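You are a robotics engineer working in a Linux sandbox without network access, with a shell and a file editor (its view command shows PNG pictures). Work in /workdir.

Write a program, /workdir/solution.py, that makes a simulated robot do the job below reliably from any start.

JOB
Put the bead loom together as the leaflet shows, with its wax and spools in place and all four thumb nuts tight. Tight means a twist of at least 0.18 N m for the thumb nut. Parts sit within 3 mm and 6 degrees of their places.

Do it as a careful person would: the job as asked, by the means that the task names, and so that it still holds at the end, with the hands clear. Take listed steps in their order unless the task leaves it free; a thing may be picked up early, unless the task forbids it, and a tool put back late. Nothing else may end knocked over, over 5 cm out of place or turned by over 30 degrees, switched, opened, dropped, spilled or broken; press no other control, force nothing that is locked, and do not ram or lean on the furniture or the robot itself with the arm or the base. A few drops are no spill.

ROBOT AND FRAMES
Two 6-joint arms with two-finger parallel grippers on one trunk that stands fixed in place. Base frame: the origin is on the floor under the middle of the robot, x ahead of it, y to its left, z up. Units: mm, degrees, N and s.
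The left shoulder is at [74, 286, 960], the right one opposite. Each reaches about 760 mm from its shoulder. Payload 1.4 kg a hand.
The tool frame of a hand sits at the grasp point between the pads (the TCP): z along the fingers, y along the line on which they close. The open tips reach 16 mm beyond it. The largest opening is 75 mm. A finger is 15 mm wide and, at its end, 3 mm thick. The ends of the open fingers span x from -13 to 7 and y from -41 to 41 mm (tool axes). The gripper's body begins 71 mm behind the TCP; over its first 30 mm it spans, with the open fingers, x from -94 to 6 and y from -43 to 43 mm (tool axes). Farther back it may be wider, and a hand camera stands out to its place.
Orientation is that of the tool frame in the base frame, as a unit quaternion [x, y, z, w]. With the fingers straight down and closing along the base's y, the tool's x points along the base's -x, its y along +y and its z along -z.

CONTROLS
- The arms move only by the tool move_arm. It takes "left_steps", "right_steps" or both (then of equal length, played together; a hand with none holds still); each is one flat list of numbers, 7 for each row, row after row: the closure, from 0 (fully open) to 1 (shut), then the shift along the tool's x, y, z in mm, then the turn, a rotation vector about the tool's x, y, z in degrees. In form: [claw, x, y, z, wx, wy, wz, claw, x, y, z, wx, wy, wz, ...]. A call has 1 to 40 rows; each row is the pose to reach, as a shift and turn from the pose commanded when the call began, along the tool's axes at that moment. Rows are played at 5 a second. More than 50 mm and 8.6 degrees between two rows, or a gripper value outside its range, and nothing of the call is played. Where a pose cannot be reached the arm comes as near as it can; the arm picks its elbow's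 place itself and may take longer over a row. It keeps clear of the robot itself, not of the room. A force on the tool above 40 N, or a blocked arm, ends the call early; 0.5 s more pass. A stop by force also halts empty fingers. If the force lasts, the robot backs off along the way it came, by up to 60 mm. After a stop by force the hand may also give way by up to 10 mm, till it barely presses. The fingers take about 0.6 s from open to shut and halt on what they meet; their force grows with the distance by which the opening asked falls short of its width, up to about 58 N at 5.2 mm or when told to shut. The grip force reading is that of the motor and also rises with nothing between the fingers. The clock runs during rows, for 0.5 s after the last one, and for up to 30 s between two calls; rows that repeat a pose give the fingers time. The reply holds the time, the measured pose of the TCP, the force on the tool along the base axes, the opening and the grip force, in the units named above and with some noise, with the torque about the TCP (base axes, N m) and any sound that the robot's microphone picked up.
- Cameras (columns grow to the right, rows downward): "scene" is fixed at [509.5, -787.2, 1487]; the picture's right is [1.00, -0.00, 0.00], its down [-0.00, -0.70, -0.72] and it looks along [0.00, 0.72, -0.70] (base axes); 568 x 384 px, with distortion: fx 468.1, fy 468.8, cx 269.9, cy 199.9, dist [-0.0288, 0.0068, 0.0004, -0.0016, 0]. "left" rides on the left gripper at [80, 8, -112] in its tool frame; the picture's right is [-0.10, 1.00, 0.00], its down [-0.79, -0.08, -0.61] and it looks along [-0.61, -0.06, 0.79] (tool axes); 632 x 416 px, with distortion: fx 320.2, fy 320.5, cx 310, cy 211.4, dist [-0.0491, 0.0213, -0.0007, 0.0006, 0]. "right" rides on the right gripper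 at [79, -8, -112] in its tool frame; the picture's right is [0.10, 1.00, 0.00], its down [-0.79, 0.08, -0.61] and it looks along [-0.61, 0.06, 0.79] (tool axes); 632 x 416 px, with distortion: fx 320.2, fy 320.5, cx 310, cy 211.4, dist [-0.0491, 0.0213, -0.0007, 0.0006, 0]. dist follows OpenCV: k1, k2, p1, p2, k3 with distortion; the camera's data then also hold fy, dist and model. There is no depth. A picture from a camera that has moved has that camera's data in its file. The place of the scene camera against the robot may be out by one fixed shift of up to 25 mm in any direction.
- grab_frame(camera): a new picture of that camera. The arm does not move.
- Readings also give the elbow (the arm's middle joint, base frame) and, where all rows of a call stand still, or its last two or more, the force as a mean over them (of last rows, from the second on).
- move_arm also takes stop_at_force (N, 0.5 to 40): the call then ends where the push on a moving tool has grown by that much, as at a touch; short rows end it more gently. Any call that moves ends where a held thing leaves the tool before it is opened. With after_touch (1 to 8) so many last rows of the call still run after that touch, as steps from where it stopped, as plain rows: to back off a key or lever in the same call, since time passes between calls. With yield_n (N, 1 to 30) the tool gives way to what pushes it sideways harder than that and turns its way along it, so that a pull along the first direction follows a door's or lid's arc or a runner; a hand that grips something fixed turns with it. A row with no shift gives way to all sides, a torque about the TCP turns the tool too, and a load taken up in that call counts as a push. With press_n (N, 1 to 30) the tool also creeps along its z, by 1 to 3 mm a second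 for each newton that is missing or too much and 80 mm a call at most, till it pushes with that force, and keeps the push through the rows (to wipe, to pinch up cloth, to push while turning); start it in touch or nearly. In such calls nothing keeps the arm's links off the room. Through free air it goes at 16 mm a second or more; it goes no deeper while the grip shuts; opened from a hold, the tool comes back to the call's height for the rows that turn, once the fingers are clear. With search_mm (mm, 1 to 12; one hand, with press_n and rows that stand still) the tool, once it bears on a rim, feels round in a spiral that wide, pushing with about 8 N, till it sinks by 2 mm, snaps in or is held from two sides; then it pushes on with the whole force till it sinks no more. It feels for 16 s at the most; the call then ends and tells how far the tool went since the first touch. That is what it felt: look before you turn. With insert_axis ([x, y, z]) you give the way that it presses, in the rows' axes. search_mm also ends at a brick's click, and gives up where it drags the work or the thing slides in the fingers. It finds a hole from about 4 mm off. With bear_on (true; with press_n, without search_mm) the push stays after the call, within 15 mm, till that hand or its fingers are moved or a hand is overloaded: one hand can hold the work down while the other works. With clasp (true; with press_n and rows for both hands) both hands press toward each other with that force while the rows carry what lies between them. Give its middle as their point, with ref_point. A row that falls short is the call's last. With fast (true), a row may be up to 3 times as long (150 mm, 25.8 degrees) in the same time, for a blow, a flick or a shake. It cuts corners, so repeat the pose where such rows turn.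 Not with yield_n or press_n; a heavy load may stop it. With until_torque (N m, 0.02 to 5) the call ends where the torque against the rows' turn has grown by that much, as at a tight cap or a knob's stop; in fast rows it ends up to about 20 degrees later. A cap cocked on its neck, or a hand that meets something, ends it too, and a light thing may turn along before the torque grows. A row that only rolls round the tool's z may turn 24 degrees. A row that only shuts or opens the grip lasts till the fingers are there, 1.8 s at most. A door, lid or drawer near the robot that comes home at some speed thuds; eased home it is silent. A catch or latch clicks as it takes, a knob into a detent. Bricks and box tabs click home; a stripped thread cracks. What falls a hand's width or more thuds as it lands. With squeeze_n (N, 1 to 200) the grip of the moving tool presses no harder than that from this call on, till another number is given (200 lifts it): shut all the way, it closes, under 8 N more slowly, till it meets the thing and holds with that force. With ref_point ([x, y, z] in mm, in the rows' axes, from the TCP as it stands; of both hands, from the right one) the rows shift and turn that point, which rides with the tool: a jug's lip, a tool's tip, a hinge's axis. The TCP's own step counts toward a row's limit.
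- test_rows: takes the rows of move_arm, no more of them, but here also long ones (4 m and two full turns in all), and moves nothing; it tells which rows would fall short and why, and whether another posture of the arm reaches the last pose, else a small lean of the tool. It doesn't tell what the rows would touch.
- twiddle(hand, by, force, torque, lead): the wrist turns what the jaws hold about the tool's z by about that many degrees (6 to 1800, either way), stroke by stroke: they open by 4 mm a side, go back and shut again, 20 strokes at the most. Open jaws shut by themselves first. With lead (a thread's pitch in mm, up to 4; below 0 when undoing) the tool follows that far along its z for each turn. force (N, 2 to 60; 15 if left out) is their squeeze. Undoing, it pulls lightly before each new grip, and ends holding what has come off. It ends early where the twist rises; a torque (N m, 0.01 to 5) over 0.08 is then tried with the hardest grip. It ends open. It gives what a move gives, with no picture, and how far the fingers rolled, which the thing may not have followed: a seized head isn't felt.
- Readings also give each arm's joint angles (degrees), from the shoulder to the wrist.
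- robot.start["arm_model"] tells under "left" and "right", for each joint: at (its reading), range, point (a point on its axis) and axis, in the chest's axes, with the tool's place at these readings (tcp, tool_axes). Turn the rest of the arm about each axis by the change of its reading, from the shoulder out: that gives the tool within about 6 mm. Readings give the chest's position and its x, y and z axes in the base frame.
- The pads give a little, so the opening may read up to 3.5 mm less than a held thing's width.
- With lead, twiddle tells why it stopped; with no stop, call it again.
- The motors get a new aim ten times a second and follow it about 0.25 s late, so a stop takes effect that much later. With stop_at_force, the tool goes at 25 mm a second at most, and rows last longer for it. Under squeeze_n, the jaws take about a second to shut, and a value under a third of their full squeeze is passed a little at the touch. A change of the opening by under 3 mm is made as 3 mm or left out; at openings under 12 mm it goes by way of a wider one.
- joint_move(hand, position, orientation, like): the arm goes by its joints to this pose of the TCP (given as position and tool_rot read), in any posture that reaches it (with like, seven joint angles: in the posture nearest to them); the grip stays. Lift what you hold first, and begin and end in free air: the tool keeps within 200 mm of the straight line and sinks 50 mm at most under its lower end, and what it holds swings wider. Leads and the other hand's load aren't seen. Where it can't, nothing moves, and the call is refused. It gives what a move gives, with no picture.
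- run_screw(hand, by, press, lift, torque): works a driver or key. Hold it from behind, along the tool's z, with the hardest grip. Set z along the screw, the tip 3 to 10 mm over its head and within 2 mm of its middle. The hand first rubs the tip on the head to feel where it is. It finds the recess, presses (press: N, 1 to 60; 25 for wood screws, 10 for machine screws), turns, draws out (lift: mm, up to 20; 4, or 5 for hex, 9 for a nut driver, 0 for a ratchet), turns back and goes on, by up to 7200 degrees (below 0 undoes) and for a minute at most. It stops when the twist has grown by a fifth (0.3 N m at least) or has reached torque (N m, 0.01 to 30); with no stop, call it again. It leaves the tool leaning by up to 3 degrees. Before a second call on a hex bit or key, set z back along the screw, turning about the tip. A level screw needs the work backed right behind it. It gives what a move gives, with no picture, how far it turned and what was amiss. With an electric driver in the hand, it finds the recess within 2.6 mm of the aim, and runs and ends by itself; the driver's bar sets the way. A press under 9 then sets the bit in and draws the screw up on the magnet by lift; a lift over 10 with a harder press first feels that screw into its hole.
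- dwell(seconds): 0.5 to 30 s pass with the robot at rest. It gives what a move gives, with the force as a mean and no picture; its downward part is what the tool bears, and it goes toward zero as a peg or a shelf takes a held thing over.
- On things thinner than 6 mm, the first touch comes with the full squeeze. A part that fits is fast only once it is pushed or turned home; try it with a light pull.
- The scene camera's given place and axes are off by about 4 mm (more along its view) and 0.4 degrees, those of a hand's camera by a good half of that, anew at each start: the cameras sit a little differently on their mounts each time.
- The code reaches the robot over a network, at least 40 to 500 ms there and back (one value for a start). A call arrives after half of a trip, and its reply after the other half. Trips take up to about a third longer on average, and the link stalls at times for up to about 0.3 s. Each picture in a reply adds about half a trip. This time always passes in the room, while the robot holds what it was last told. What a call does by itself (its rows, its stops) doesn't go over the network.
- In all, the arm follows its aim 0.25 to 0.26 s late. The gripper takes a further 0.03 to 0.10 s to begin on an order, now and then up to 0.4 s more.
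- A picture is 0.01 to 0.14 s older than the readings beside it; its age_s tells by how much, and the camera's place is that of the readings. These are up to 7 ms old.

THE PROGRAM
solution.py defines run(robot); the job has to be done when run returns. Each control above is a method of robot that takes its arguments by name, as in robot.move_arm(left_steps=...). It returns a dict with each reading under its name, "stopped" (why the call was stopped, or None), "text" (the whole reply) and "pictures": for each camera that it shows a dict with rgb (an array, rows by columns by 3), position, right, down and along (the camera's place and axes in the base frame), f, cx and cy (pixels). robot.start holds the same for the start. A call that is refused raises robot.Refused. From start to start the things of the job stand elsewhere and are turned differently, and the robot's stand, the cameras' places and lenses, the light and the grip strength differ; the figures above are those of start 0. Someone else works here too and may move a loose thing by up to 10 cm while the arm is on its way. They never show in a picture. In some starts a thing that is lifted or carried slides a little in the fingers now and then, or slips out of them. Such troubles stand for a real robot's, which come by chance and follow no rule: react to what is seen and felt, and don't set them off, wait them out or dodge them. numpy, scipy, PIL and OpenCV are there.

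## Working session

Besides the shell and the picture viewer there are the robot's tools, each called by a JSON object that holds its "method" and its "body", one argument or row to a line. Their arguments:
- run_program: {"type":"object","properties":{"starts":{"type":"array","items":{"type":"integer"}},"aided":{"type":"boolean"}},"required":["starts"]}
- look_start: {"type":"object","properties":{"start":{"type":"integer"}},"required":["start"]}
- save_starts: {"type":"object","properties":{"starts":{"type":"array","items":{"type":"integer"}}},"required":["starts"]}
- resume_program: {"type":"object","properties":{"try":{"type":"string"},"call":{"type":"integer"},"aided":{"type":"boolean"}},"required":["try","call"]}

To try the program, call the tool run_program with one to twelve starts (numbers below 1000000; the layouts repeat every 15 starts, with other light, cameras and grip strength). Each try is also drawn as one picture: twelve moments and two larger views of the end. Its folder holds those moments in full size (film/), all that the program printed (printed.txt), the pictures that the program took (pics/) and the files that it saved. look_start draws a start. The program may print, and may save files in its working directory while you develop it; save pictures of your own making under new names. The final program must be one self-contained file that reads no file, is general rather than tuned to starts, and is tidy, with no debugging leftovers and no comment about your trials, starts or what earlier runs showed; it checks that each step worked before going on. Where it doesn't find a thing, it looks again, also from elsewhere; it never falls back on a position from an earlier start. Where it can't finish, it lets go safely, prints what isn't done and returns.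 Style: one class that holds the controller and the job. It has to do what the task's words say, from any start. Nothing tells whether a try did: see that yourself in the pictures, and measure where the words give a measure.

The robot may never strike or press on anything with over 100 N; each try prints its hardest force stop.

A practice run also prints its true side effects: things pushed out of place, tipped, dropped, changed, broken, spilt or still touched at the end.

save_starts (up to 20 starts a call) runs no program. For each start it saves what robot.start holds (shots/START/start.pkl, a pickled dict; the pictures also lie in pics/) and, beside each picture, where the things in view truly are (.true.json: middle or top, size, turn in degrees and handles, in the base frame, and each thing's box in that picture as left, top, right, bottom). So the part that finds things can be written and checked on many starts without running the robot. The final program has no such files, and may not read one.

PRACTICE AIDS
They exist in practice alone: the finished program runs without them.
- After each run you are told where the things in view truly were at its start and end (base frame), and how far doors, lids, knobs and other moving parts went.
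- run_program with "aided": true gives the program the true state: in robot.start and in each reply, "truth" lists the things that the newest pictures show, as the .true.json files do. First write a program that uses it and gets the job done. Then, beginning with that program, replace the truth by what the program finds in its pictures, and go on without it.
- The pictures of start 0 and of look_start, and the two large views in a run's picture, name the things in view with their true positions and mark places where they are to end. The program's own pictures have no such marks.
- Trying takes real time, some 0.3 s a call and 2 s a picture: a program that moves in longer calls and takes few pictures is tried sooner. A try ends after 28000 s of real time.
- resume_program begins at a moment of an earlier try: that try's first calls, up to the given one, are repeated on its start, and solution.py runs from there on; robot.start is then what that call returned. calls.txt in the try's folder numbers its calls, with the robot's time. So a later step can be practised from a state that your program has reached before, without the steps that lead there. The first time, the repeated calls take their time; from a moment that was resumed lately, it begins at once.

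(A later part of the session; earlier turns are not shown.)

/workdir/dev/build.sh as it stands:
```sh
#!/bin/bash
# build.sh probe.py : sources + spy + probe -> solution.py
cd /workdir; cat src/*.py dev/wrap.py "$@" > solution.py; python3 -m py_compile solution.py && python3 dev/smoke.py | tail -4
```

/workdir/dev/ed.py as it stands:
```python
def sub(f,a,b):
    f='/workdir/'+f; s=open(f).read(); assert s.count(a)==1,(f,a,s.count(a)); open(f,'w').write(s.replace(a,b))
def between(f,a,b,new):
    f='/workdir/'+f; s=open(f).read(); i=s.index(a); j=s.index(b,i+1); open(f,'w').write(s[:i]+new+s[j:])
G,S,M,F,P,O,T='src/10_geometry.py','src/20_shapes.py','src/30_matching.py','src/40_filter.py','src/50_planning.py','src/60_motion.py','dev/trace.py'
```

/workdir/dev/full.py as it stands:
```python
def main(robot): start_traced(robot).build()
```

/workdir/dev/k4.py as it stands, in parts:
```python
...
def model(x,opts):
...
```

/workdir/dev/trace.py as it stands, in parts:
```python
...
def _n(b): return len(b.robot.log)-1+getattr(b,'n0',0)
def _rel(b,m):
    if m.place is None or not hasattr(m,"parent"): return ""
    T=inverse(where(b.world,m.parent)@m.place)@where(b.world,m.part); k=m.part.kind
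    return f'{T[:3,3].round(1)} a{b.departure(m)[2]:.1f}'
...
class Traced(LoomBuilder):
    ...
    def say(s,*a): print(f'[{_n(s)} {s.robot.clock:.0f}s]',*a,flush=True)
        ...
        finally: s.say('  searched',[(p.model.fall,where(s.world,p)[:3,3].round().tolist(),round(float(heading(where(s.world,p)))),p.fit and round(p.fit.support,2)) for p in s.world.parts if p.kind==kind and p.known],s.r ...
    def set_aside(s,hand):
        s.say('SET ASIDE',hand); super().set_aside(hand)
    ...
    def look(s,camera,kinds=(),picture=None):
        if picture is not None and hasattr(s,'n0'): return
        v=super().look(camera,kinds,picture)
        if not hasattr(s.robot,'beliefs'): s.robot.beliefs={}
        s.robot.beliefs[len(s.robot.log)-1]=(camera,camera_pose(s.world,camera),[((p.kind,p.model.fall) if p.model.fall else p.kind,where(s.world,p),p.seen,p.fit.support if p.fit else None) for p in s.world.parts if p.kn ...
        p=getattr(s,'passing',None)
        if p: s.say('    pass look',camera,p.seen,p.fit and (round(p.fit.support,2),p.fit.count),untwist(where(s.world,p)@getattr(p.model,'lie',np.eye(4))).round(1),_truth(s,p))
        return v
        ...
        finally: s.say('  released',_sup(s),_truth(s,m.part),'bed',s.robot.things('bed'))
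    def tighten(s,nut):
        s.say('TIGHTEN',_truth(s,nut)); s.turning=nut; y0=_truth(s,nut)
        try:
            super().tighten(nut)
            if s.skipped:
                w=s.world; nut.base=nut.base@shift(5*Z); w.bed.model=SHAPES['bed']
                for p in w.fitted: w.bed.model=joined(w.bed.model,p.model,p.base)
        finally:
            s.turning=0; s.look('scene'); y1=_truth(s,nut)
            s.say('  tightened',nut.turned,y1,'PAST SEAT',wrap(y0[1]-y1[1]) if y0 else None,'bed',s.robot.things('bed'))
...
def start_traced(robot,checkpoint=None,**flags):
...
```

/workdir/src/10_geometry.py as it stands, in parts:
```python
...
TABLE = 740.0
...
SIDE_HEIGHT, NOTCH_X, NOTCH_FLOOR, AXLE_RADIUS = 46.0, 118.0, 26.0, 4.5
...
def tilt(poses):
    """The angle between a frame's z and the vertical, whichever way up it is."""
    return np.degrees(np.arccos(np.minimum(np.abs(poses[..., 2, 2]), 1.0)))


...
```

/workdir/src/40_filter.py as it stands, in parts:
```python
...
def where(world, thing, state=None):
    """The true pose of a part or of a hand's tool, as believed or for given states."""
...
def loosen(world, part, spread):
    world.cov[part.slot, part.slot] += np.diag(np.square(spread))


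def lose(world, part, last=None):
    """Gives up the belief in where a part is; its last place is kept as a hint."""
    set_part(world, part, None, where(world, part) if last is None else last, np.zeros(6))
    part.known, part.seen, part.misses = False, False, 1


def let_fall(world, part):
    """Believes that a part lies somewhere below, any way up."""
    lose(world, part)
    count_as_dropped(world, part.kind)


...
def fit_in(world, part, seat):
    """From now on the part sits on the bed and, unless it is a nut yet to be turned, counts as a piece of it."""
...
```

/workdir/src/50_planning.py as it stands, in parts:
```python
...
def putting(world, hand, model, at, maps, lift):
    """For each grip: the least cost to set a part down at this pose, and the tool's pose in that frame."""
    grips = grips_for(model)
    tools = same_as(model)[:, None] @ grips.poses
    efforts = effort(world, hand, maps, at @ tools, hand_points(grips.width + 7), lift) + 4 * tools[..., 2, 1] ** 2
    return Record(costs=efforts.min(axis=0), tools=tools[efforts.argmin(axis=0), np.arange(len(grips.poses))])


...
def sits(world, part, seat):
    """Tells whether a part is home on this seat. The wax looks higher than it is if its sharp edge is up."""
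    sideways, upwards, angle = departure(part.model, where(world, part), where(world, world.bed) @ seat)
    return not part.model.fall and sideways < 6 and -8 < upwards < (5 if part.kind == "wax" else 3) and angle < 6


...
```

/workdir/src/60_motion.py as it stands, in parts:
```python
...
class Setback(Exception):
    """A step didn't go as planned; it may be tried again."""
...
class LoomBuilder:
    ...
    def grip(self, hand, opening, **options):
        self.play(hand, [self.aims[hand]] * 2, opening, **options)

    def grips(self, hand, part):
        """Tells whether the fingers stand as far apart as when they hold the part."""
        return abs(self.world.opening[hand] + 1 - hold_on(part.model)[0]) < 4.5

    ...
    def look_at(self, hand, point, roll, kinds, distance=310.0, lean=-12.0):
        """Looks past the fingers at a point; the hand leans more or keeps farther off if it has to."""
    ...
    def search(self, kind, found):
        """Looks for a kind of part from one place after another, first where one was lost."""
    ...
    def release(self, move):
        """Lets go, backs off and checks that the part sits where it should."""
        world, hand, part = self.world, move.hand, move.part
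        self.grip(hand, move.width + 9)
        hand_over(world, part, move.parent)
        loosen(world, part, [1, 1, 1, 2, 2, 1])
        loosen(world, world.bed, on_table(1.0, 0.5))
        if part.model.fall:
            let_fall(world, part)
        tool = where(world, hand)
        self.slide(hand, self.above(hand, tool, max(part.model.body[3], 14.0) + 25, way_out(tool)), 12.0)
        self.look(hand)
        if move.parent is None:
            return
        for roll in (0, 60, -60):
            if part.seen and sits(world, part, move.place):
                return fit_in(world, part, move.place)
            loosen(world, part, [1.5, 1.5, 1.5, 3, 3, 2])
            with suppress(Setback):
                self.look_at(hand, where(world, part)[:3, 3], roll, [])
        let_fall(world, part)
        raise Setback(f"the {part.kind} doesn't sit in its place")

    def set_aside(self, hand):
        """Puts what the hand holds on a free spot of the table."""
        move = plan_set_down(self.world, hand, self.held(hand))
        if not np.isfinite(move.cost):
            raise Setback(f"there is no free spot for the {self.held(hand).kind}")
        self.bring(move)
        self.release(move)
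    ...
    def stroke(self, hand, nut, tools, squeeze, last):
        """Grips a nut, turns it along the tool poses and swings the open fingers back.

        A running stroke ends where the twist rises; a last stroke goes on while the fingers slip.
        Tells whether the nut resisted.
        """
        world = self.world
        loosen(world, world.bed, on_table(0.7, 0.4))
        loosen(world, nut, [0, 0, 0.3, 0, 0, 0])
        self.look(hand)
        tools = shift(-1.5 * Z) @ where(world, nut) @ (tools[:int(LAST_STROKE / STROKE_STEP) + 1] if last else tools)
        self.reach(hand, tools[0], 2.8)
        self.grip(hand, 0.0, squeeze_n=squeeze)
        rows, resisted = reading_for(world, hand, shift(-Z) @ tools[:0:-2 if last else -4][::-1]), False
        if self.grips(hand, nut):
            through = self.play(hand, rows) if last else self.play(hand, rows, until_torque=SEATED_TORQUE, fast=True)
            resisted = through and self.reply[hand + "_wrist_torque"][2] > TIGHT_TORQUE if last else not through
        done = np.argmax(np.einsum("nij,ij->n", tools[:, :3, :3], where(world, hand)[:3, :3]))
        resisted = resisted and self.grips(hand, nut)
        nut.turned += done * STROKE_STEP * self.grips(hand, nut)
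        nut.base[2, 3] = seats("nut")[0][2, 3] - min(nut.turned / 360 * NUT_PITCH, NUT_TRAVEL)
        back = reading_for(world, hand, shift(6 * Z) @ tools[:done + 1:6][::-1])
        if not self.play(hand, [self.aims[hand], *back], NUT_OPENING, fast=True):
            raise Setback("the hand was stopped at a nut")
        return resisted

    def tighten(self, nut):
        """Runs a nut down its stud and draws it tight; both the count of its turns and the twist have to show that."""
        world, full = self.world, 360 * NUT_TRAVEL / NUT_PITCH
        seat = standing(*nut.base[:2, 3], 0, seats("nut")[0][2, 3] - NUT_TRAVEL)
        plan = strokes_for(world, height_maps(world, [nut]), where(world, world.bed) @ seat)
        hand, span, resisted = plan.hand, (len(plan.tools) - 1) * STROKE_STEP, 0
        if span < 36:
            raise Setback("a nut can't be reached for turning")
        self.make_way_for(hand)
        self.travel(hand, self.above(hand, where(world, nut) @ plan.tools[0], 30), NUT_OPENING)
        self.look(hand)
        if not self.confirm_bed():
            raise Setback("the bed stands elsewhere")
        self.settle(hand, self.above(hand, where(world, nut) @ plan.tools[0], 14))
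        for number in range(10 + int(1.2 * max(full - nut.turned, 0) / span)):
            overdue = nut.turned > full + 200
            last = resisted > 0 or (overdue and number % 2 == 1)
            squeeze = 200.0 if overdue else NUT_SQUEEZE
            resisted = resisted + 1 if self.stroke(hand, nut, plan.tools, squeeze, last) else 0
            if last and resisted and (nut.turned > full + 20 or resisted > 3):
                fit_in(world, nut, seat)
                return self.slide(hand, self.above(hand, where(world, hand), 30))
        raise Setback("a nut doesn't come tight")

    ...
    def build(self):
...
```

```bash
cd /workdir && grep -E "^\[(59[5-9]|6[0-8][0-9]) " runs/053_start75/trace.txt | cut -c1-230 | head -90
```

```text
[595 1024s]   tightened 2240.0 ([426.0, 62.0, 824.0], 108.0, 0) PAST SEAT 26.0 bed [([443.0, -31.0, 784.0], -48.0, 0)]
[595 1024s] CHECKPOINT nut
[595 1024s] TAKE nut right cost 7.1 lean 55 grip [-10.   0.  20.] askew  at [ 762. -186.  740.] -> seat [80. 50.] true ([760.0, -183.0, 748.0], -40.0, 0)
[600 1037s]       settled in 2 F [-3.1, -0.4, 0.3]
[605 1043s]   reached in 4 nut74 err [-1.8 -0.3 -3.7] elbow 35
[608 1046s]     load 0.68/91  in hand [ 1.  -0.2  3.4  0.  -0.2  0. ] rel [243.3  77.  -56.3] a2.3 bed None ([755.0, -183.0, 779.0], -39.0, 1)
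[608 1046s]   taken, width 26.0 ([755.0, -183.0, 779.0], -39.0, 1)
[610 1051s]     load 0.77/95  in hand [ 0.6 -0.3  3.4 -0.2  0.  -0. ] rel [-1.4 -3.6 33.9] a0.7 bed 0.68 ([532.0, -56.0, 864.0], -27.0, 1)
[612 1057s]       settled in 2 F [3.2, 1.1, 0.2]
[613 1057s]     load 0.66/95  in hand [ 0.3 -0.3  3.4 -0.2  0.1 -0. ] rel [-1.3  0.5 16.2] a0.1 bed 0.67 ([535.0, -53.0, 846.0], -26.0, 0)
[614 1059s]       down shake 0.0 [ 0.7  0.8 11.2] a0.2 F [-1.1, -0.2, 1.4] ([537.0, -54.0, 841.0], -26.0, 1)
[615 1060s]       down shake 0.0 [0.8 0.6 6.3] a0.3 F [-0.4, 0.2, 1.7] ([537.0, -54.0, 837.0], -26.0, 1)
[616 1061s]       down shake 0.0 [0.7 1.7 6.4] a1.1 F [-0.2, -0.6, 2.8] ([538.0, -53.0, 837.0], -26.0, 1)
[617 1063s]       down shake 0.925 [-0.5  2.2  6.3] a1.5 F [-1.1, -0.7, 1.0] ([538.0, -53.0, 837.0], -26.0, 2)
[618 1063s]     load 0.63/100  in hand [ 0.1 -0.3  3.5 -0.2  0.1 -0. ] rel [0.5 3.2 6.4] a1.6 bed 0.69 ([538.0, -53.0, 837.0], -26.0, 2)
[619 1067s]       down shake 1.05 [-0.   2.9  7.2] a2.3 F [-0.9, -1.2, 0.1] ([538.0, -54.0, 837.0], -27.0, 2)
[619 1067s]   LOWER FAILED
[621 1068s]     load 0.68/105  in hand [-0.1 -0.3  3.5 -0.2  0.3 -0. ] rel [ 0.1  0.  20.5] a1.6 bed 0.68 ([536.0, -55.0, 850.0], -27.0, 1)
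[623 1072s]     load 0.63/109  in hand [-0.2 -0.3  3.5 -0.2  0.3 -0. ] rel [-0.3  0.7 18.7] a0.1 bed 0.68 ([537.0, -54.0, 848.0], -26.0, 0)
[624 1074s]       down shake 0.0 [ 0.6 -0.  13.5] a0.2 F [0.4, 1.0, 0.8] ([536.0, -54.0, 843.0], -26.0, 0)
[625 1075s]       down shake 0.0 [0.1 0.1 8.1] a0.2 F [0.3, 0.4, 1.3] ([537.0, -54.0, 838.0], -26.0, 0)
[626 1076s]       down shake 0.0 [1.3 1.5 6.6] a0.7 F [-0.8, 0.5, 1.2] ([538.0, -53.0, 837.0], -26.0, 0)
[627 1077s]       down shake 0.0 [0.9 2.  6.8] a1.0 F [-0.4, 0.1, 1.0] ([539.0, -53.0, 837.0], -26.0, 1)
[628 1079s]       down shake 0.925 [1.1 2.2 6.7] a1.8 F [-2.5, -1.0, -0.3] ([539.0, -53.0, 837.0], -26.0, 1)
[629 1079s]     load 0.60/109  in hand [-0.3 -0.4  3.6 -0.3  0.4  0. ] rel [0.3 3.8 6.6] a1.8 bed 0.64 ([539.0, -53.0, 837.0], -26.0, 1)
[630 1082s]       down shake 1.05 [-1.1  1.6  6.6] a2.2 F [-4.0, -4.3, 1.3] ([537.0, -54.0, 837.0], -26.0, 1)
[630 1082s]   LOWER FAILED
[632 1084s]     load 0.66/108  in hand [-0.8 -0.4  3.6 -0.3  0.5  0. ] rel [ 0.1  0.1 19.3] a1.3 bed 0.69 ([535.0, -55.0, 849.0], -26.0, 0)
[634 1088s]     load 0.65/109  in hand [-1.  -0.4  3.6 -0.3  0.5  0. ] rel [-0.1  0.2 17.7] a0.2 bed 0.68 ([535.0, -55.0, 847.0], -26.0, 1)
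[635 1090s]       down shake 0.0 [ 2.3 -0.4 12.5] a0.2 F [1.0, 2.3, 2.3] ([535.0, -55.0, 842.0], -26.0, 1)
[636 1091s]       down shake 0.0 [-1.  -0.   7.2] a0.1 F [0.1, -1.2, 0.6] ([535.0, -55.0, 837.0], -26.0, 1)
[637 1092s]       down shake 0.0 [-0.6  1.4  5.9] a0.4 F [-0.7, -1.1, 2.2] ([535.0, -54.0, 836.0], -24.0, 5)
[638 1094s]       down shake 0.925 [0.6 1.4 5.6] a0.8 F [-0.6, -0.5, 2.4] ([536.0, -54.0, 835.0], -24.0, 6)
[639 1094s]     load 0.48/109  in hand [-1.5 -0.4  4.6 -0.2  0.3  0. ] rel [-0.4  2.3  6.4] a0.9 bed 0.68 ([536.0, -54.0, 835.0], -24.0, 6)
[640 1098s]       down shake 1.05 [1.7 1.2 6.1] a1.1 F [1.4, 1.2, 2.5] ([536.0, -55.0, 835.0], -24.0, 7)
[640 1098s]   LOWER FAILED
[642 1099s]     load 0.51/108  in hand [-1.3 -0.4  5.2 -0.2  0.2  0. ] rel [-1.3 -5.5 21.3] a0.6 bed 0.68 ([534.0, -56.0, 850.0], -24.0, 7)
[644 1102s]     load 0.52/108  in hand [-1.3 -0.5  5.3 -0.2  0.1  0. ] rel [ 2.7 -0.8 17.9] a0.1 bed 0.66 ([541.0, -56.0, 846.0], -24.0, 8)
[646 1106s]     load 0.55/109  in hand [-1.1 -0.4  5.4 -0.2 -0.1  0. ] rel [-1.6  0.8 17.8] a0.2 bed 0.68 ([538.0, -52.0, 846.0], -23.0, 8)
[647 1108s]       down shake 0.0 [ 0.3 -1.5 13. ] a0.1 F [-2.7, -1.8, 0.2] ([538.0, -53.0, 841.0], -24.0, 8)
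[648 1109s]       down shake 0.0 [-0.1 -1.4  7.9] a0.4 F [-1.5, -1.5, -0.2] ([538.0, -53.0, 836.0], -24.0, 9)
[649 1110s]       down shake 0.0 [0.9 2.8 7.4] a0.7 F [-2.0, -0.8, 2.5] ([542.0, -51.0, 836.0], -23.0, 7)
[650 1112s]       down shake 0.925 [1.1 3.6 6.2] a1.3 F [-1.2, 0.0, 0.3] ([542.0, -50.0, 835.0], -23.0, 7)
[651 1112s]     load 0.52/109  in hand [-1.  -0.4  5.4 -0.2 -0.2  0. ] rel [0.2 5.8 6.3] a1.5 bed 0.66 ([542.0, -50.0, 835.0], -23.0, 7)
[652 1114s]       down shake 0.0 [0.9 5.2 6.7] a2.3 F [3.4, 2.2, -0.9] ([542.0, -51.0, 835.0], -23.0, 6)
[653 1117s]       down shake 0.925 [0.7 0.1 8.1] a2.3 F [0.6, 0.1, 1.7] ([539.0, -54.0, 836.0], -23.0, 6)
[654 1117s]     load 0.53/109  in hand [-0.9 -0.4  5.4 -0.2 -0.3  0. ] rel [0.4 0.5 7.8] a2.4 bed 0.65 ([539.0, -54.0, 836.0], -23.0, 6)
[655 1120s]       down shake 1.05 [ 0.6 -0.4  7.9] a2.0 F [-0.7, 0.9, 1.5] ([538.0, -55.0, 836.0], -23.0, 7)
[655 1120s]   LOWER FAILED
[657 1122s]     load 0.60/110  in hand [-6.4 -1.4  4.8  0.1 -0.9  0. ] rel [ 2.9 -6.8 18.8] a1.8 bed 0.68 ([537.0, -56.0, 847.0], -23.0, 7)
[659 1126s]     load 0.62/93  in hand [-8.  -1.5  4.9 -0.1 -0.5  0. ] rel [ 0.8 -1.6 18.6] a0.5 bed 0.68 ([541.0, -50.0, 847.0], -24.0, 9)
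[660 1128s]       down shake 0.0 [-0.5  0.6 13.7] a0.1 F [-0.8, -1.2, 0.4] ([543.0, -49.0, 842.0], -24.0, 9)
[661 1129s]       down shake 0.0 [-0.7  1.5  9.6] a0.1 F [-0.3, -0.2, 0.8] ([543.0, -48.0, 838.0], -24.0, 9)
[662 1130s]       down shake 0.0 [0.3 0.4 5.6] a0.0 F [-0.8, -0.3, 1.6] ([543.0, -48.0, 834.0], -24.0, 9)
[663 1131s]       down shake 0.0 [ 0.3 -0.6  2.5] a0.0 F [-0.6, -0.7, 0.1] ([542.0, -48.0, 831.0], -24.0, 9)
[664 1132s]       down shake 0.0 [ 0.1  0.1 -0.1] a0.0 F [0.2, 0.2, 0.0] ([542.0, -48.0, 828.0], -24.0, 9)
[667 1134s]   released bed70 nut32 ([542.0, -48.0, 828.0], -24.0, 9) bed [([443.0, -31.0, 784.0], -48.0, 0)]
[667 1134s] CHECKPOINT nut
[667 1134s] TIGHTEN ([542.0, -48.0, 828.0], -24.0, 9)
[671 1144s]       settled in 2 F [4.3, 0.7, 0.9]
[673 1146s]   reached in 1 bed62 res81 nut6! err [0.7 0.2 1.4] elbow 52
[677 1151s]   reached in 1 bed62 res82 nut1! err [-1.2  0.3 -1.9] elbow 53
[681 1155s]   reached in 1 bed62 res81 nut1! err [-0.3 -0.7  0.3] elbow 53
[685 1160s]   reached in 1 bed63 res81 nut1! err [-0.6 -2.4 -0.3] elbow 53
```

```bash
cd /workdir && ls runs | sed 's/_start.*//' | uniq -c | tail -30; grep -h "released" runs/05[0-3]*/trace.txt runs/04[0-7]*/trace.txt 2>/dev/null | wc -l; cat dev/replay.py; cat dev/wrap.py
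```

```text
      4 024
      1 025
      1 026
      4 027
      8 028
      1 029
      1 030
      8 031
      1 032
      1 033
      1 034
      1 035
      1 036
      1 037
      1 038
      1 039
      1 040
      6 041
      6 042
     12 043
     12 044
      1 045
      1 046
      8 047
      8 048
      1 049
      1 050
      1 051
      1 052
     12 053
618
"""replay.py RUN SRCDIR OUT : feeds a run's replies to the sources and saves the commands"""
import pickle,os,sys,glob,cv2,numpy as np,time
log=pickle.loads(b''.join(open(f,'rb').read() for f in sorted(glob.glob(f'/workdir/runs/{sys.argv[1]}/log.pkl*'))))[0]
g={}; exec(compile(''.join(open(f).read() for f in sorted(glob.glob(sys.argv[2]+'/*.py'))),'src','exec'),g); out=[]; T=time.time()
class End(BaseException): pass
class R:
    start=log[0][2]
    class Refused(Exception): pass
    def __getattr__(s,name):
        def call(**k):
            if len(out)+1>=len(log) or time.time()-T>500: raise End('end')
            n,k0,r=log[len(out)+1]
            if n!=name: raise End(f'differs {name} {n}')
            out.append(np.array(k.get('left_steps',k.get('right_steps',[0])))); r=dict(r)
            if r.get('pictures'): r['pictures']={c:dict(p,rgb=cv2.imdecode(p['rgb'],1)) for c,p in r['pictures'].items()}
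            return r
        return call
try: g['run'](R()); e='returned'
except End as x: e=x
print(sys.argv[1],e,'at call',len(out),'of',len(log),'%.0fs'%(time.time()-T)); pickle.dump(out,open(sys.argv[3],'wb'))


import pickle, time, traceback
np.set_printoptions(linewidth=200, suppress=True, precision=2)
KIND={'loom bed':'bed','thread wax':'wax','warp spool':'spool','loom side':'side','warp roller':'roller','comb bar':'comb','thumb nut':'nut','roller rest':'rest','leaflet':'leaflet'}
class Spy:
    def __init__(s, robot):
        s.robot=robot; s.start=robot.start; s.Refused=robot.Refused; s.log=[('start',{},robot.start)]; s.truth=robot.start.get('truth'); s.clock=0
    def __getattr__(s, name):
        f=getattr(s.robot,name)
        def call(**k):
            r=f(**k); s.log.append((name,k,r)); s.truth=r.get('truth') or s.truth; s.clock=r.get('clock',s.clock)
            n=note(r)
            if name!='grab_frame' and (n or r.get('stopped')): print(f'      [{len(s.log)-1}] {name}',r.get('stopped'),n)
            return r
        return call
    def things(s,kind): return [(t['centre'],t['yaw'],t['tilt']) for t in s.truth or [] if KIND.get(t['name'])==kind]
def note(r):
    return [l for l in r['text'].split('\n') if l.strip() and not l.startswith(('left_','right_','chest','clock')) and 'joints allow' not in l]
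def run(robot):
    spy=Spy(robot); spy.beliefs={}; T0=time.time()
    import sys,re; out=sys.stdout; sys.stdout=open('trace.txt','w')
    try: main(spy)
    except Exception: traceback.print_exc(file=sys.stdout)
    finally:
        sys.stdout.close(); sys.stdout=out
        for l in open('trace.txt'):
            if re.search('Setback|Giving|FAILED|move_arm|While|Not done|assembled|Error|line |NOTE',l) and 'torque grew' not in l and 'stopped on its way' not in l: print(l.strip()[:150])
        for name,k,r in spy.log[1:]:
            for p in (r.get('pictures') or {}).values(): p['rgb']=cv2.imencode('.png',np.asarray(p['rgb']))[1]
        data=pickle.dumps((spy.log,vars(spy).get('beliefs')))
        for i in range(0,len(data),30000000): open('log.pkl'+('.%d'%(i//30000000) if i else ''),'wb').write(data[i:i+30000000])
        print('real time %.0f cpu %.0f'%(time.time()-T0,time.process_time()))
```

```bash
cd /workdir && cat > dev/relstats.py <<'E'
import glob,re,collections,numpy as np
sup=collections.defaultdict(list); lean=collections.defaultdict(lambda:[0,0,0])
for f in sorted(glob.glob('runs/04[1-9]*/trace.txt')+glob.glob('runs/0[5-9]*/trace.txt')):
    cur=None
    for l in open(f):
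        m=re.search(r'TAKE ([a-z]+)(\S*) \w+ cost (\S+) lean (\d+).*-> (seat|SPOT)',l)
        if m:
            cur=(m[1],int(m[4]),m[5],m[2]); nf=0
            if m[5]=='seat': lean[m[1],int(m[4])][0]+=1
        if 'SET ASIDE' in l: cur=None
        if cur and cur[2]=='seat':
            if 'LOWER FAILED' in l:
                nf+=1; lean[cur[:2]][2]+=1; lean[cur[:2]][1]+=nf==1
            if ' released ' in l:
                s=[int(x) for x in re.findall(cur[0][:3]+r'(\d+)\b(?!!)',l.split('(')[0])]
                sup[cur[0]].append((max(s) if len(s)==1 else -1,f,l[:12]))
for k,v in sup.items():
    a=np.array([x[0] for x in v if x[0]>=0]); print(k,len(v),len(a),np.percentile(a,[0,2,5,10,50]) if len(a) else '')
for k in sorted(lean): print(k,lean[k],end='; ')
E
python3 dev/relstats.py
```

```text
side 100 32 [67.   67.   67.55 68.3  76.  ]
comb 87 24 [41.   54.8  71.45 74.   77.  ]
wax 59 0 
nut 156 80 [32.  56.  57.9 60.9 68. ]
spool 100 9 [65.   65.32 65.8  66.6  72.  ]
roller 85 15 [51.   51.28 51.7  52.   61.  ]
('comb', 0) [8, 1, 1]; ('comb', 8) [19, 1, 1]; ('comb', 10) [1, 0, 0]; ('comb', 14) [12, 1, 1]; ('comb', 20) [10, 0, 0]; ('comb', 26) [16, 0, 0]; ('comb', 32) [16, 0, 0]; ('comb', 38) [7, 0, 0]; ('comb', 44) [14, 1, 1]; ('comb', 50) [20, 1, 6]; ('comb', 55) [2, 1, 8]; ('nut', 0) [121, 1, 1]; ('nut', 8) [4, 0, 0]; ('nut', 10) [16, 0, 0]; ('nut', 14) [6, 0, 0]; ('nut', 20) [20, 0, 0]; ('nut', 26) [3, 0, 0]; ('nut', 32) [7, 0, 0]; ('nut', 38) [5, 1, 2]; ('nut', 44) [2, 0, 0]; ('nut', 50) [2, 0, 0]; ('nut', 55) [3, 3, 8]; ('roller', 0) [11, 0, 0]; ('roller', 8) [25, 1, 1]; ('roller', 10) [15, 0, 0]; ('roller', 14) [25, 0, 0]; ('roller', 20) [26, 0, 0]; ('roller', 26) [1, 0, 0]; ('roller', 32) [2, 0, 0]; ('roller', 38) [3, 0, 0]; ('side', 0) [2, 0, 0]; ('side',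 8) [8, 0, 0]; ('side', 10) [1, 0, 0]; ('side', 14) [55, 3, 23]; ('side', 20) [19, 0, 0]; ('side', 26) [8, 2, 16]; ('side', 32) [25, 2, 13]; ('side', 38) [9, 0, 0]; ('side', 44) [3, 0, 0]; ('side', 50) [10, 1, 8]; ('side', 55) [7, 0, 0]; ('spool', 0) [63, 6, 10]; ('spool', 8) [1, 0, 0]; ('spool', 10) [17, 0, 0]; ('spool', 14) [8, 0, 0]; ('spool', 20) [19, 0, 0]; ('spool', 26) [18, 1, 1]; ('spool', 32) [5, 0, 0]; ('spool', 38) [3, 0, 0]; ('spool', 44) [2, 0, 0]; ('spool', 50) [3, 0, 0]; ('wax', 0) [31, 1, 1]; ('wax', 8) [15, 1, 2]; ('wax', 10) [1, 0, 0]; ('wax', 14) [17, 0, 0]; ('wax', 20) [19, 0, 0]; ('wax', 26) [13, 0, 0]; ('wax', 32) [6, 0, 0]; ('wax', 38) [4, 0, 0]; ('wax', 50) [1, 0, 0]; 
```

```bash
cd /workdir && grep -c "LOWER FAILED" runs/04[1-9]*/trace.txt runs/05*/trace.txt | grep -v ":[01]$" | tr '\n' ' '; echo; grep -E "^\[(1[4-9][0-9]|2[0-5][0-9]) " runs/053_start73/trace.txt | grep -v "down shake" | cut -c1-200 | head -60
```

```text
runs/042_start37/trace.txt:53 runs/043_start45/trace.txt:2 runs/043_start49/trace.txt:2 runs/044_start56/trace.txt:4 runs/044_start58/trace.txt:4 runs/044_start60/trace.txt:2 runs/047_start102/trace.txt:3 runs/047_start103/trace.txt:2 runs/048_start114/trace.txt:6 runs/048_start115/trace.txt:8 runs/053_start69/trace.txt:2 runs/053_start73/trace.txt:7 runs/053_start75/trace.txt:5 
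[143 278s]   searched [(0, [523.0, -322.0, 740.0], -94, np.float64(0.77))] [([311.0, -209.0, 781.0], 90.0, 0), ([520.0, -321.0, 763.0], -94.0, 0)]
[143 278s] CHECKPOINT side
[143 278s] TAKE side right cost 1.1 lean 14 grip [17.  0. 39.] askew [0. 0.] at [ 523. -322.  740.] -> seat [ 0. 50.] true ([520.0, -321.0, 763.0], -94.0, 0)
[148 295s]       settled in 2 F [-12.5, 1.3, -1.3]
[151 300s]   reached in 2 bed70 sid80 com72 com79 nut69 err [ 0.9  1.  -0.2] elbow 68
[154 303s]     load 0.83/137  in hand [ 1.5  0.   1.8 -0.  -0.2 -0.1] rel [112.5 110.2  48.8] a4.3 bed 0.66 ([518.0, -321.0, 830.0], -94.0, 1)
[154 303s]   taken, width 17.7 ([518.0, -321.0, 830.0], -94.0, 1)
[157 312s]     load 0.75/135  in hand [ 1.7  0.   2.2 -0.1 -0.2 -0. ] rel [ 1.   0.  92.6] a0.9 bed 0.70 ([411.0, -214.0, 875.0], 89.0, 1)
[159 316s]     load 0.79/136  in hand [ 1.8  0.   2.3 -0.1 -0.1 -0. ] rel [-1.  -2.2 79.7] a0.4 bed 0.70 ([408.0, -212.0, 862.0], 90.0, 0)
[164 323s]     load 0.79/134  in hand [ 1.9  0.   2.4 -0.1  0.2 -0. ] rel [-1.   0.9 69.2] a0.8 bed 0.70 ([410.0, -213.0, 851.0], 90.0, 1)
[165 326s]   LOWER FAILED
[167 328s]     load 0.79/135  in hand [ 2.1  0.   2.5 -0.1  0.4 -0. ] rel [-0.8  0.8 86. ] a1.0 bed 0.69 ([410.0, -213.0, 868.0], 90.0, 1)
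[169 332s]     load 0.79/134  in hand [ 2.2  0.   2.5 -0.1  0.5 -0. ] rel [-0.1  0.4 81.1] a0.2 bed 0.68 ([410.0, -214.0, 863.0], 90.0, 0)
[175 340s]     load 0.80/135  in hand [ 2.2  0.   2.6 -0.1  0.7 -0. ] rel [-0.2 -0.1 69.3] a0.7 bed 0.70 ([409.0, -214.0, 851.0], 90.0, 0)
[176 343s]   LOWER FAILED
[178 345s]     load 0.76/137  in hand [ 2.3  0.   2.6 -0.1  0.9 -0.1] rel [-2.4 -2.6 86.2] a0.8 bed 0.70 ([407.0, -215.0, 868.0], 90.0, 0)
[180 348s]     load 0.76/136  in hand [ 2.4  0.   2.6 -0.1  1.  -0.1] rel [-0.7 -0.3 82.7] a0.1 bed 0.71 ([410.0, -217.0, 864.0], 90.0, 1)
[185 356s]     load 0.80/136  in hand [ 2.4  0.   2.7 -0.1  1.3 -0.1] rel [-0.4  0.3 69.4] a0.8 bed 0.71 ([410.0, -217.0, 851.0], 89.0, 0)
[188 360s]     load 0.80/136  in hand [ 2.4  0.   2.7 -0.1  1.6 -0.1] rel [-0.7  0.2 69.3] a0.9 bed 0.71 ([409.0, -217.0, 851.0], 89.0, 0)
[189 364s]   LOWER FAILED
[191 365s]     load 0.76/137  in hand [ 2.5  0.   2.8 -0.2  2.3 -0.1] rel [ 4.9 -0.3 86.4] a1.0 bed 0.69 ([409.0, -218.0, 868.0], 89.0, 0)
[193 369s]     load 0.78/191  in hand [ 2.4 -0.3  2.9 -0.7  2.4 -0.1] rel [-0.2  1.3 82.4] a0.6 bed 0.70 ([411.0, -214.0, 864.0], 90.0, 1)
[199 377s]     load 0.80/191  in hand [ 2.4 -0.4  3.  -0.7  2.6 -0.1] rel [ 0.3 -0.2 69.1] a1.0 bed 0.71 ([409.0, -214.0, 851.0], 89.0, 0)
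[200 380s]   LOWER FAILED
[202 382s]     load 0.77/191  in hand [ 2.4 -0.4  3.1 -0.7  2.6 -0.1] rel [-1.7  1.4 85.7] a1.4 bed 0.71 ([409.0, -214.0, 867.0], 89.0, 1)
[204 386s]     load 0.79/190  in hand [ 2.4 -0.4  3.1 -0.7  2.6 -0.1] rel [-0.2 -2.5 80.1] a0.6 bed 0.72 ([405.0, -216.0, 862.0], 90.0, 1)
[206 389s]     load 0.77/191  in hand [ 2.4 -0.4  3.1 -0.7  2.7 -0. ] rel [-1.  -0.2 83.8] a0.1 bed 0.71 ([407.0, -215.0, 865.0], 90.0, 1)
[212 397s]     load 0.80/190  in hand [ 2.3 -0.4  3.2 -0.8  2.9 -0. ] rel [ 0.9 -0.1 69.9] a0.9 bed 0.73 ([407.0, -217.0, 852.0], 89.0, 0)
[216 404s]     load 0.80/196  in hand [ 2.1 -0.4  3.3 -0.8  3.2 -0.1] rel [ 1.   0.3 69.3] a1.2 bed 0.71 ([407.0, -217.0, 851.0], 89.0, 0)
[217 408s]   LOWER FAILED
[219 410s]     load 0.75/198  in hand [ 1.8 -0.4  3.5 -0.8  3.2 -0.1] rel [ 0.7 -4.7 86.6] a1.1 bed 0.71 ([407.0, -216.0, 868.0], 89.0, 0)
[221 413s]     load 0.77/199  in hand [ 1.6 -0.4  3.5 -0.7  3.2 -0.1] rel [-0.3  0.1 81.6] a0.1 bed 0.69 ([412.0, -216.0, 863.0], 90.0, 1)
[227 421s]     load 0.80/199  in hand [ 1.4 -0.4  3.6 -0.7  3.3 -0.1] rel [ 0.1  0.  69.6] a0.7 bed 0.71 ([411.0, -215.0, 851.0], 89.0, 0)
[228 424s]   LOWER FAILED
[230 426s]     load 0.76/200  in hand [ 1.2 -0.4  3.7 -0.7  3.6 -0.1] rel [-4.3  1.2 86.8] a0.9 bed 0.69 ([411.0, -216.0, 869.0], 89.0, 1)
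[232 430s]     load 0.76/200  in hand [ 1.  -0.4  3.8 -0.7  3.7 -0.1] rel [-1.2  0.7 82.5] a0.1 bed 0.71 ([410.0, -219.0, 864.0], 90.0, 1)
[238 438s]     load 0.79/200  in hand [ 0.8 -0.4  3.9 -0.7  4.  -0.1] rel [ 0.4  0.3 69.4] a0.9 bed 0.72 ([409.0, -220.0, 851.0], 89.0, 0)
[239 441s]   LOWER FAILED
[241 443s]     load 0.77/206  in hand [ 0.6 -0.4  4.1 -0.7  4.2 -0.1] rel [10.5 -0.3 86.6] a0.9 bed 0.71 ([409.0, -221.0, 868.0], 89.0, 0)
[243 447s]     load 0.76/207  in hand [ 0.4 -0.4  4.2 -0.7  4.2 -0.1] rel [-1.  -0.1 81. ] a0.4 bed 0.71 ([409.0, -209.0, 863.0], 89.0, 1)
[258 467s]   released bed71 res82 rol59 rol50 nut70 nut69 ([410.0, -209.0, 781.0], 90.0, 0) bed [([360.0, -210.0, 784.0], -90.0, 0)]
[258 467s] CHECKPOINT roller
[258 467s] TAKE roller right cost 1.4 lean 0 grip [-3.  0.  7.] askew [0. 0.] at [288.  60. 762.] -> seat [-118.    0.] true ([287.0, 62.0, 763.0], -100.0, 8)
```

```bash
cd /workdir && python3 dev/show.py 053_start73 146,149,154,159,169,243 1 && echo ok
```

```text
ok
```

View /workdir/v/a.png

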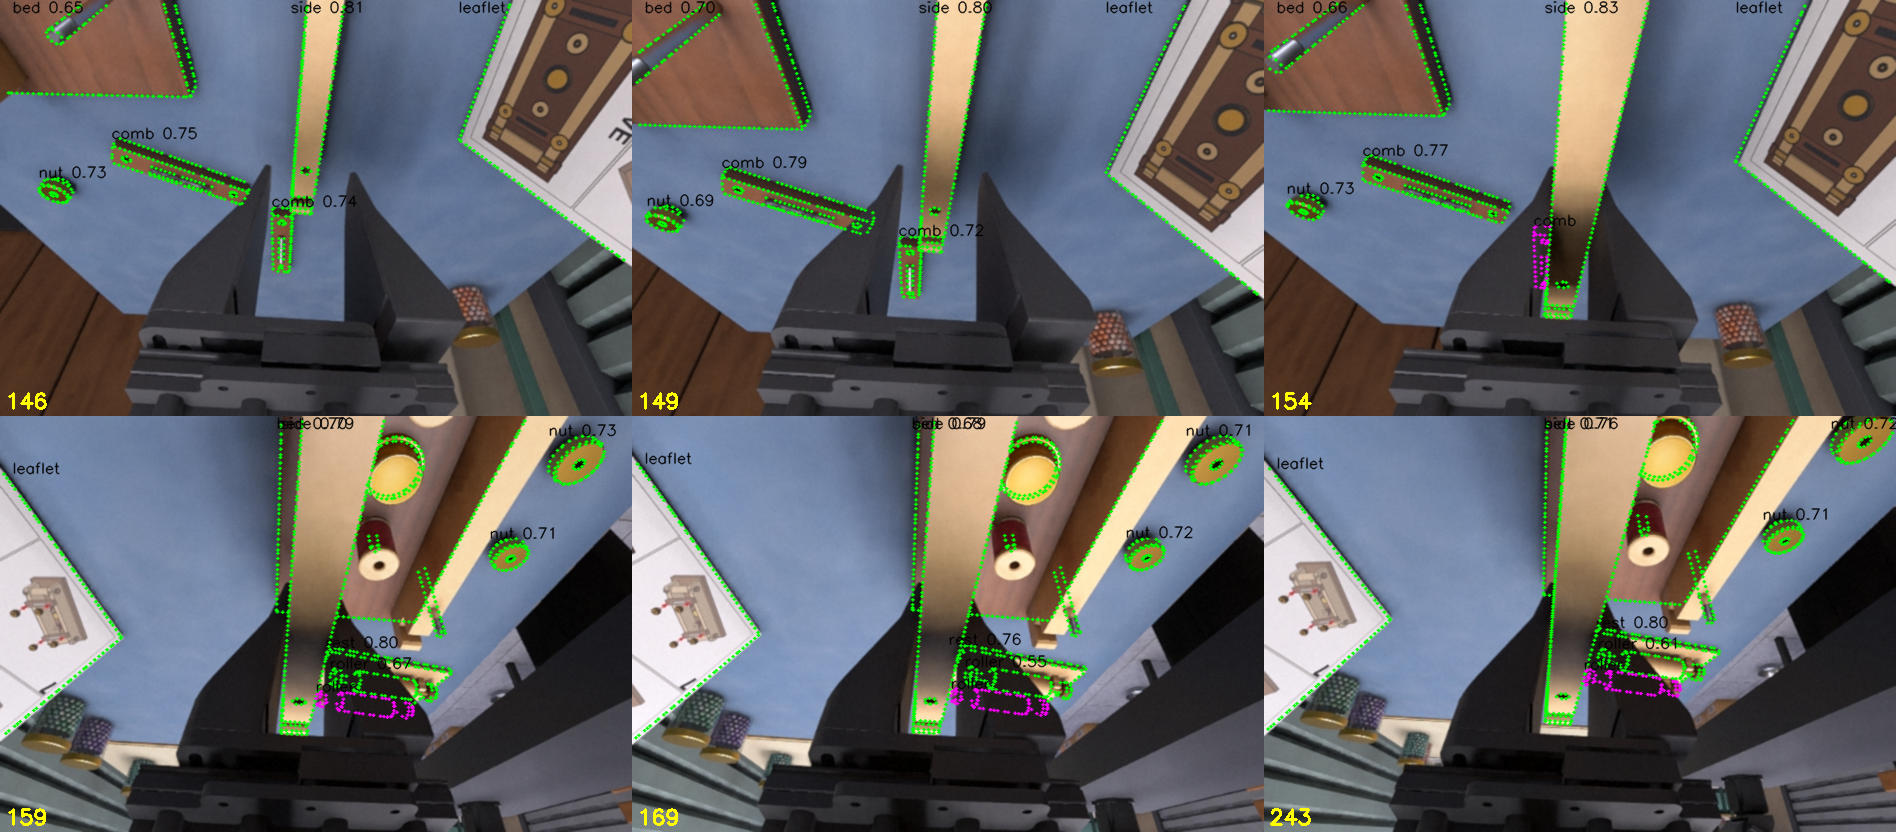

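```bash
cd /workdir && for r in 044_start56 044_start58 044_start60 043_start45 043_start49 047_start102 047_start103 048_start114 048_start115 053_start69; do echo == $r; awk '/TAKE/{t=$0} /LOWER FAILED/{if(t!=p){print substr(t,1,130); p=t}; printf "%s ", $1} END{print ""}' runs/$r/trace.txt; done
```

```text
== 044_start56
[37 67s] TAKE spool right cost 1.0 lean 0 grip [-3.  0. 35.] askew  at [ 358. -345.  740.] -> seat [49.  0.] true ([359.0, -344.0,
[56 [67 [78 [195 323s] TAKE roller left cost 0.8 lean 8 grip [-4.  0.  8.] askew [0. 0.] at [330. 325. 762.] -> seat [-118.    0.] true ([330.
[214 
== 044_start58
[56 104s] TAKE spool right cost 1.1 lean 0 grip [-3.  0. 35.] askew  at [ 390. -562.  740.] -> seat [49.  0.] true ([385.0, -558.0
[75 [85 [95 [235 428s] TAKE comb right cost 1.5 lean 14 grip [-6.  0. 20.] askew [0. 0.] at [ 491. -565.  740.] -> seat [-80.   0.] true ([485
[254 
== 044_start60
[599 995s] TAKE nut right cost 7.8 lean 55 grip [-10.   0.  20.] askew  at [ 764. -186.  740.] -> seat [80. 50.] true ([760.0, -18
[620 [631 
== 043_start45
[368 805s] TAKE nut right cost 7.1 lean 55 grip [-10.   0.  20.] askew  at [ 762. -184.  740.] -> seat [80. 50.] true ([760.0, -18
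[390 [401 
== 043_start49
[377 694s] TAKE nut right cost 2.5 lean 38 grip [-9.  0. 22.] askew  at [ 679. -305.  740.] -> seat [80. 50.] true ([679.0, -303.0
[397 [408 
== 047_start102
[214 445s] TAKE wax left cost 1.0 lean 8 grip [-4.  0. 26.] askew  at [449.  72. 763.] -> seat [0. 0.] true ([453.0, 72.0, 768.0],
[236 [250 [439 902s] TAKE spool left cost 1.3 lean 0 grip [-3.  0. 35.] askew  at [452.  25. 757.] -> seat [49.  0.] true ([452.0, 24.0, 778
[460 
== 047_start103
[506 962s] TAKE comb152 right cost 5.5 lean 8 grip [34. -0. 21.] askew [-0.  0.] at [ 377. -266.  802.] -> SPOT  true ([376.0, -26
[542 [559 1066s] TAKE comb90 left cost 0.5 lean 0 grip [-44.  -0.  21.] askew [-0.  0.] at [381. 310. 740.] -> SPOT  true ([380.0, 309.
[596 
== 048_start114
[554 1127s] TAKE comb left cost 7.5 lean 50 grip [-25.   0.  18.] askew [-15.   0.] at [ 517. -156.  740.] -> seat [-80.   0.] tru
[575 [587 [597 [607 [617 [627 
== 048_start115
[460 1357s] TAKE comb left cost 8.7 lean 55 grip [-39.   0.  17.] askew [-0.  0.] at [640. -73. 746.] -> seat [-80.   0.] true ([6
[480 [490 [501 [512 [523 [533 [544 [555 
== 053_start69
[355 717s] TAKE comb left cost 1.1 lean 0 grip [-3.  0. 19.] askew [-0.  0.] at [271. 270. 744.] -> seat [-80.   0.] true ([275.0,
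[378 [389 
```

```bash
cd /workdir && grep -n "def tilt" -A4 src/10_geometry.py && cd dev && python3 - <<'E'
from ed import *
between(O,'''        self.look(hand)
        if move.parent is None:
            return
''','    def set_aside','''        self.look(hand)
        if move.parent is not None:
            self.check_seat(move)

    def check_seat(self, move):
        """Makes sure that the part sits where it should; if the last picture leaves a doubt, looks from elsewhere."""
        world, part = self.world, move.part
        for roll, support in ((None, 0.42), (0, 0.36), (60, 0.3), (-60, 0.3)):
            if roll is not None:
                loosen(world, part, [1.5, 1.5, 1.5, 3, 3, 2])
                with suppress(Setback):
                    self.look_at(move.hand, where(world, part)[:3, 3], roll, [])
            if part.seen and part.fit.support > support and sits(world, part, move.place):
                return fit_in(world, part, move.place)
        let_fall(world, part)
        raise Setback(f"the {part.kind} doesn't sit in its place")

''')
sub(O,'''        self.grip(hand, 0.0, squeeze_n=squeeze)
        rows,''','''        self.grip(hand, 0.0, squeeze_n=squeeze)
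        if nut.misses and not self.grips(hand, nut):
            let_fall(world, nut)
            raise Setback("a nut isn't on its stud")
        rows,''')
sub(O,'''        raise Setback("a nut doesn't come tight")''','''        if not nut.seen:
            let_fall(world, nut)
        raise Setback("a nut doesn't come tight")''')
sub(F,'part.known, part.seen, part.misses = False, False, 1','part.known, part.seen, part.misses, part.turned = False, False, 1, 0.0')
sub(P,'''    """For each grip: the least cost to set a part down at this pose, and the tool's pose in that frame."""
''','''    """For each grip: the least cost to set a part down at this pose, and the tool's pose in that frame.

    A hand that leans far sees a nut and its stud edge on, so it can hardly centre the one on the other.
    """
''')
sub(P,'''    return Record(costs=efforts.min(axis=0), tools''','''    if model.kind == "nut" and at[2, 3] > TABLE + SIDE_HEIGHT:
        efforts += 8 * (tools[..., 2, 2] > -0.68)
    return Record(costs=efforts.min(axis=0), tools''')
sub(T,'''    def tighten(s,nut):''','''    def check_seat(s,m):
        p=m.part; s.say('  seat',p.kind,p.seen,p.fit and '%.2f/%d'%(p.fit.support,p.fit.count),_rel(s,m)); n=_n(s)
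        try: super().check_seat(m)
        finally:
            if _n(s)>n: s.say('  NOTE looked again',p.kind,_n(s)-n,p.fit and '%.2f'%p.fit.support)
    def tighten(s,nut):''')
E
cd .. && cat > dev/resume.py <<'E'
def main(robot): start_traced(robot,'/workdir/runs/053_start75/ck_667.pkl',patience=6,skip_turning=False).build()
E
dev/build.sh dev/trace.py dev/resume.py
```

```text
99:def tilt(poses):
100-    """The angle between a frame's z and the vertical, whichever way up it is."""
101-    return np.degrees(np.arccos(np.minimum(np.abs(poses[..., 2, 2]), 1.0)))
102-
103-
File "/workdir/solution.py", line 1864, in look
File "/workdir/solution.py", line 2334, in __getattr__
AttributeError: 'R' object has no attribute 'grab_frame'
real time 0 cpu 1
```

```bash
cd /workdir/dev && python3 - <<'E'
from ed import *
sub(P,'efforts += 8 * (tools[..., 2, 2] > -0.68)','efforts += 8 * (tilt(tools) > 47)')
E
cd .. && dev/build.sh dev/trace.py dev/resume.py; cat dev/smoke.py
```

```text
File "/workdir/solution.py", line 1864, in look
File "/workdir/solution.py", line 2334, in __getattr__
AttributeError: 'R' object has no attribute 'grab_frame'
real time 0 cpu 1
import pickle,os,sys
os.chdir('/tmp'); g={}; exec(compile(open('/workdir/solution.py').read(),'/workdir/solution.py','exec'),g)
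class Moved(BaseException): pass
class R:
    start=pickle.load(open('/workdir/shots/1/start.pkl','rb'))
    class Refused(Exception): pass
    def move_arm(s,**k): raise Moved
try: g['run'](R())
except Moved: print('smoke ok')
```

{"method": "resume_program", "body": {
  "try": "053_start75",
  "call": 667,
  "aided": true
}}

```text
start 75: the program ran to its end; ended at 1540 s after 219 calls; force stops 0; side effects: none; picture: runs/054_start75/film.png
truly, at the start (base frame, mm): loom bed middle [443.0, -31.0, 784.0], turned -47.0 degrees; thread wax middle [547.0, -338.0, 750.0], turned -150.0 degrees; warp spool middle [621.0, -196.0, 760.0], turned -11.0 degrees; loom side middle [507.0, 104.0, 763.0], turned 126.0 degrees; warp roller middle [222.0, 193.0, 763.0], turned -70.0 degrees; comb bar middle [729.0, -364.0, 749.0], turned -179.0 degrees; warp spool middle [603.0, -286.0, 760.0], turned -105.0 degrees; loom side middle [540.0, 189.0, 763.0], turned -46.0 degrees; warp roller middle [243.0, 136.0, 763.0], turned -70.0 degrees; comb bar middle [671.0, -89.0, 749.0], turned -132.0 degrees; thumb nut middle [299.0, -42.0, 748.0], turned -47.0 degrees; thumb nut middle [310.0, -118.0, 748.0], turned 111.0 degrees; thumb nut middle [448.0, -235.0, 748.0], turned 70.0 degrees; thumb nut middle [760.0, -183.0, 748.0], turned -40.0 degrees; roller rest middle [232.0, 165.0, 753.0], turned -70.0 degrees
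truly, at the end (base frame, mm): loom bed middle [443.0, -30.0, 784.0], turned -47.0 degrees; thread wax middle [443.0, -30.0, 768.0], turned -102.0 degrees; warp spool middle [476.0, -66.0, 778.0], turned 14.0 degrees; loom side middle [407.0, -64.0, 781.0], turned 133.0 degrees; warp roller middle [364.0, 56.0, 789.0], turned -47.0 degrees; comb bar middle [498.0, -89.0, 813.0], turned -47.0 degrees; warp spool middle [410.0, 6.0, 778.0], turned -68.0 degrees; loom side middle [480.0, 4.0, 781.0], turned -47.0 degrees; warp roller middle [524.0, -116.0, 789.0], turned -47.0 degrees; comb bar middle [388.0, 28.0, 813.0], turned -48.0 degrees; thumb nut middle [426.0, 63.0, 824.0], turned 109.0 degrees; thumb nut middle [352.0, -5.0, 824.0], turned -72.0 degrees; thumb nut middle [461.0, -123.0, 824.0], turned -126.0 degrees; thumb nut middle [534.0, -55.0, 824.0], turned -52.0 degrees; sealed bead pot middle [389.0, 615.0, 779.0], turned -45.0 degrees; sealed bead pot middle [460.0, 559.0, 779.0], turned -45.0 degrees
Setback: a nut isn't on its stud.
The loom is assembled.
real time 568 cpu 63
```

```bash
cd /workdir && dev/build.sh dev/trace.py dev/full.py
```

```text
real time 6 cpu 8
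smoke ok
```

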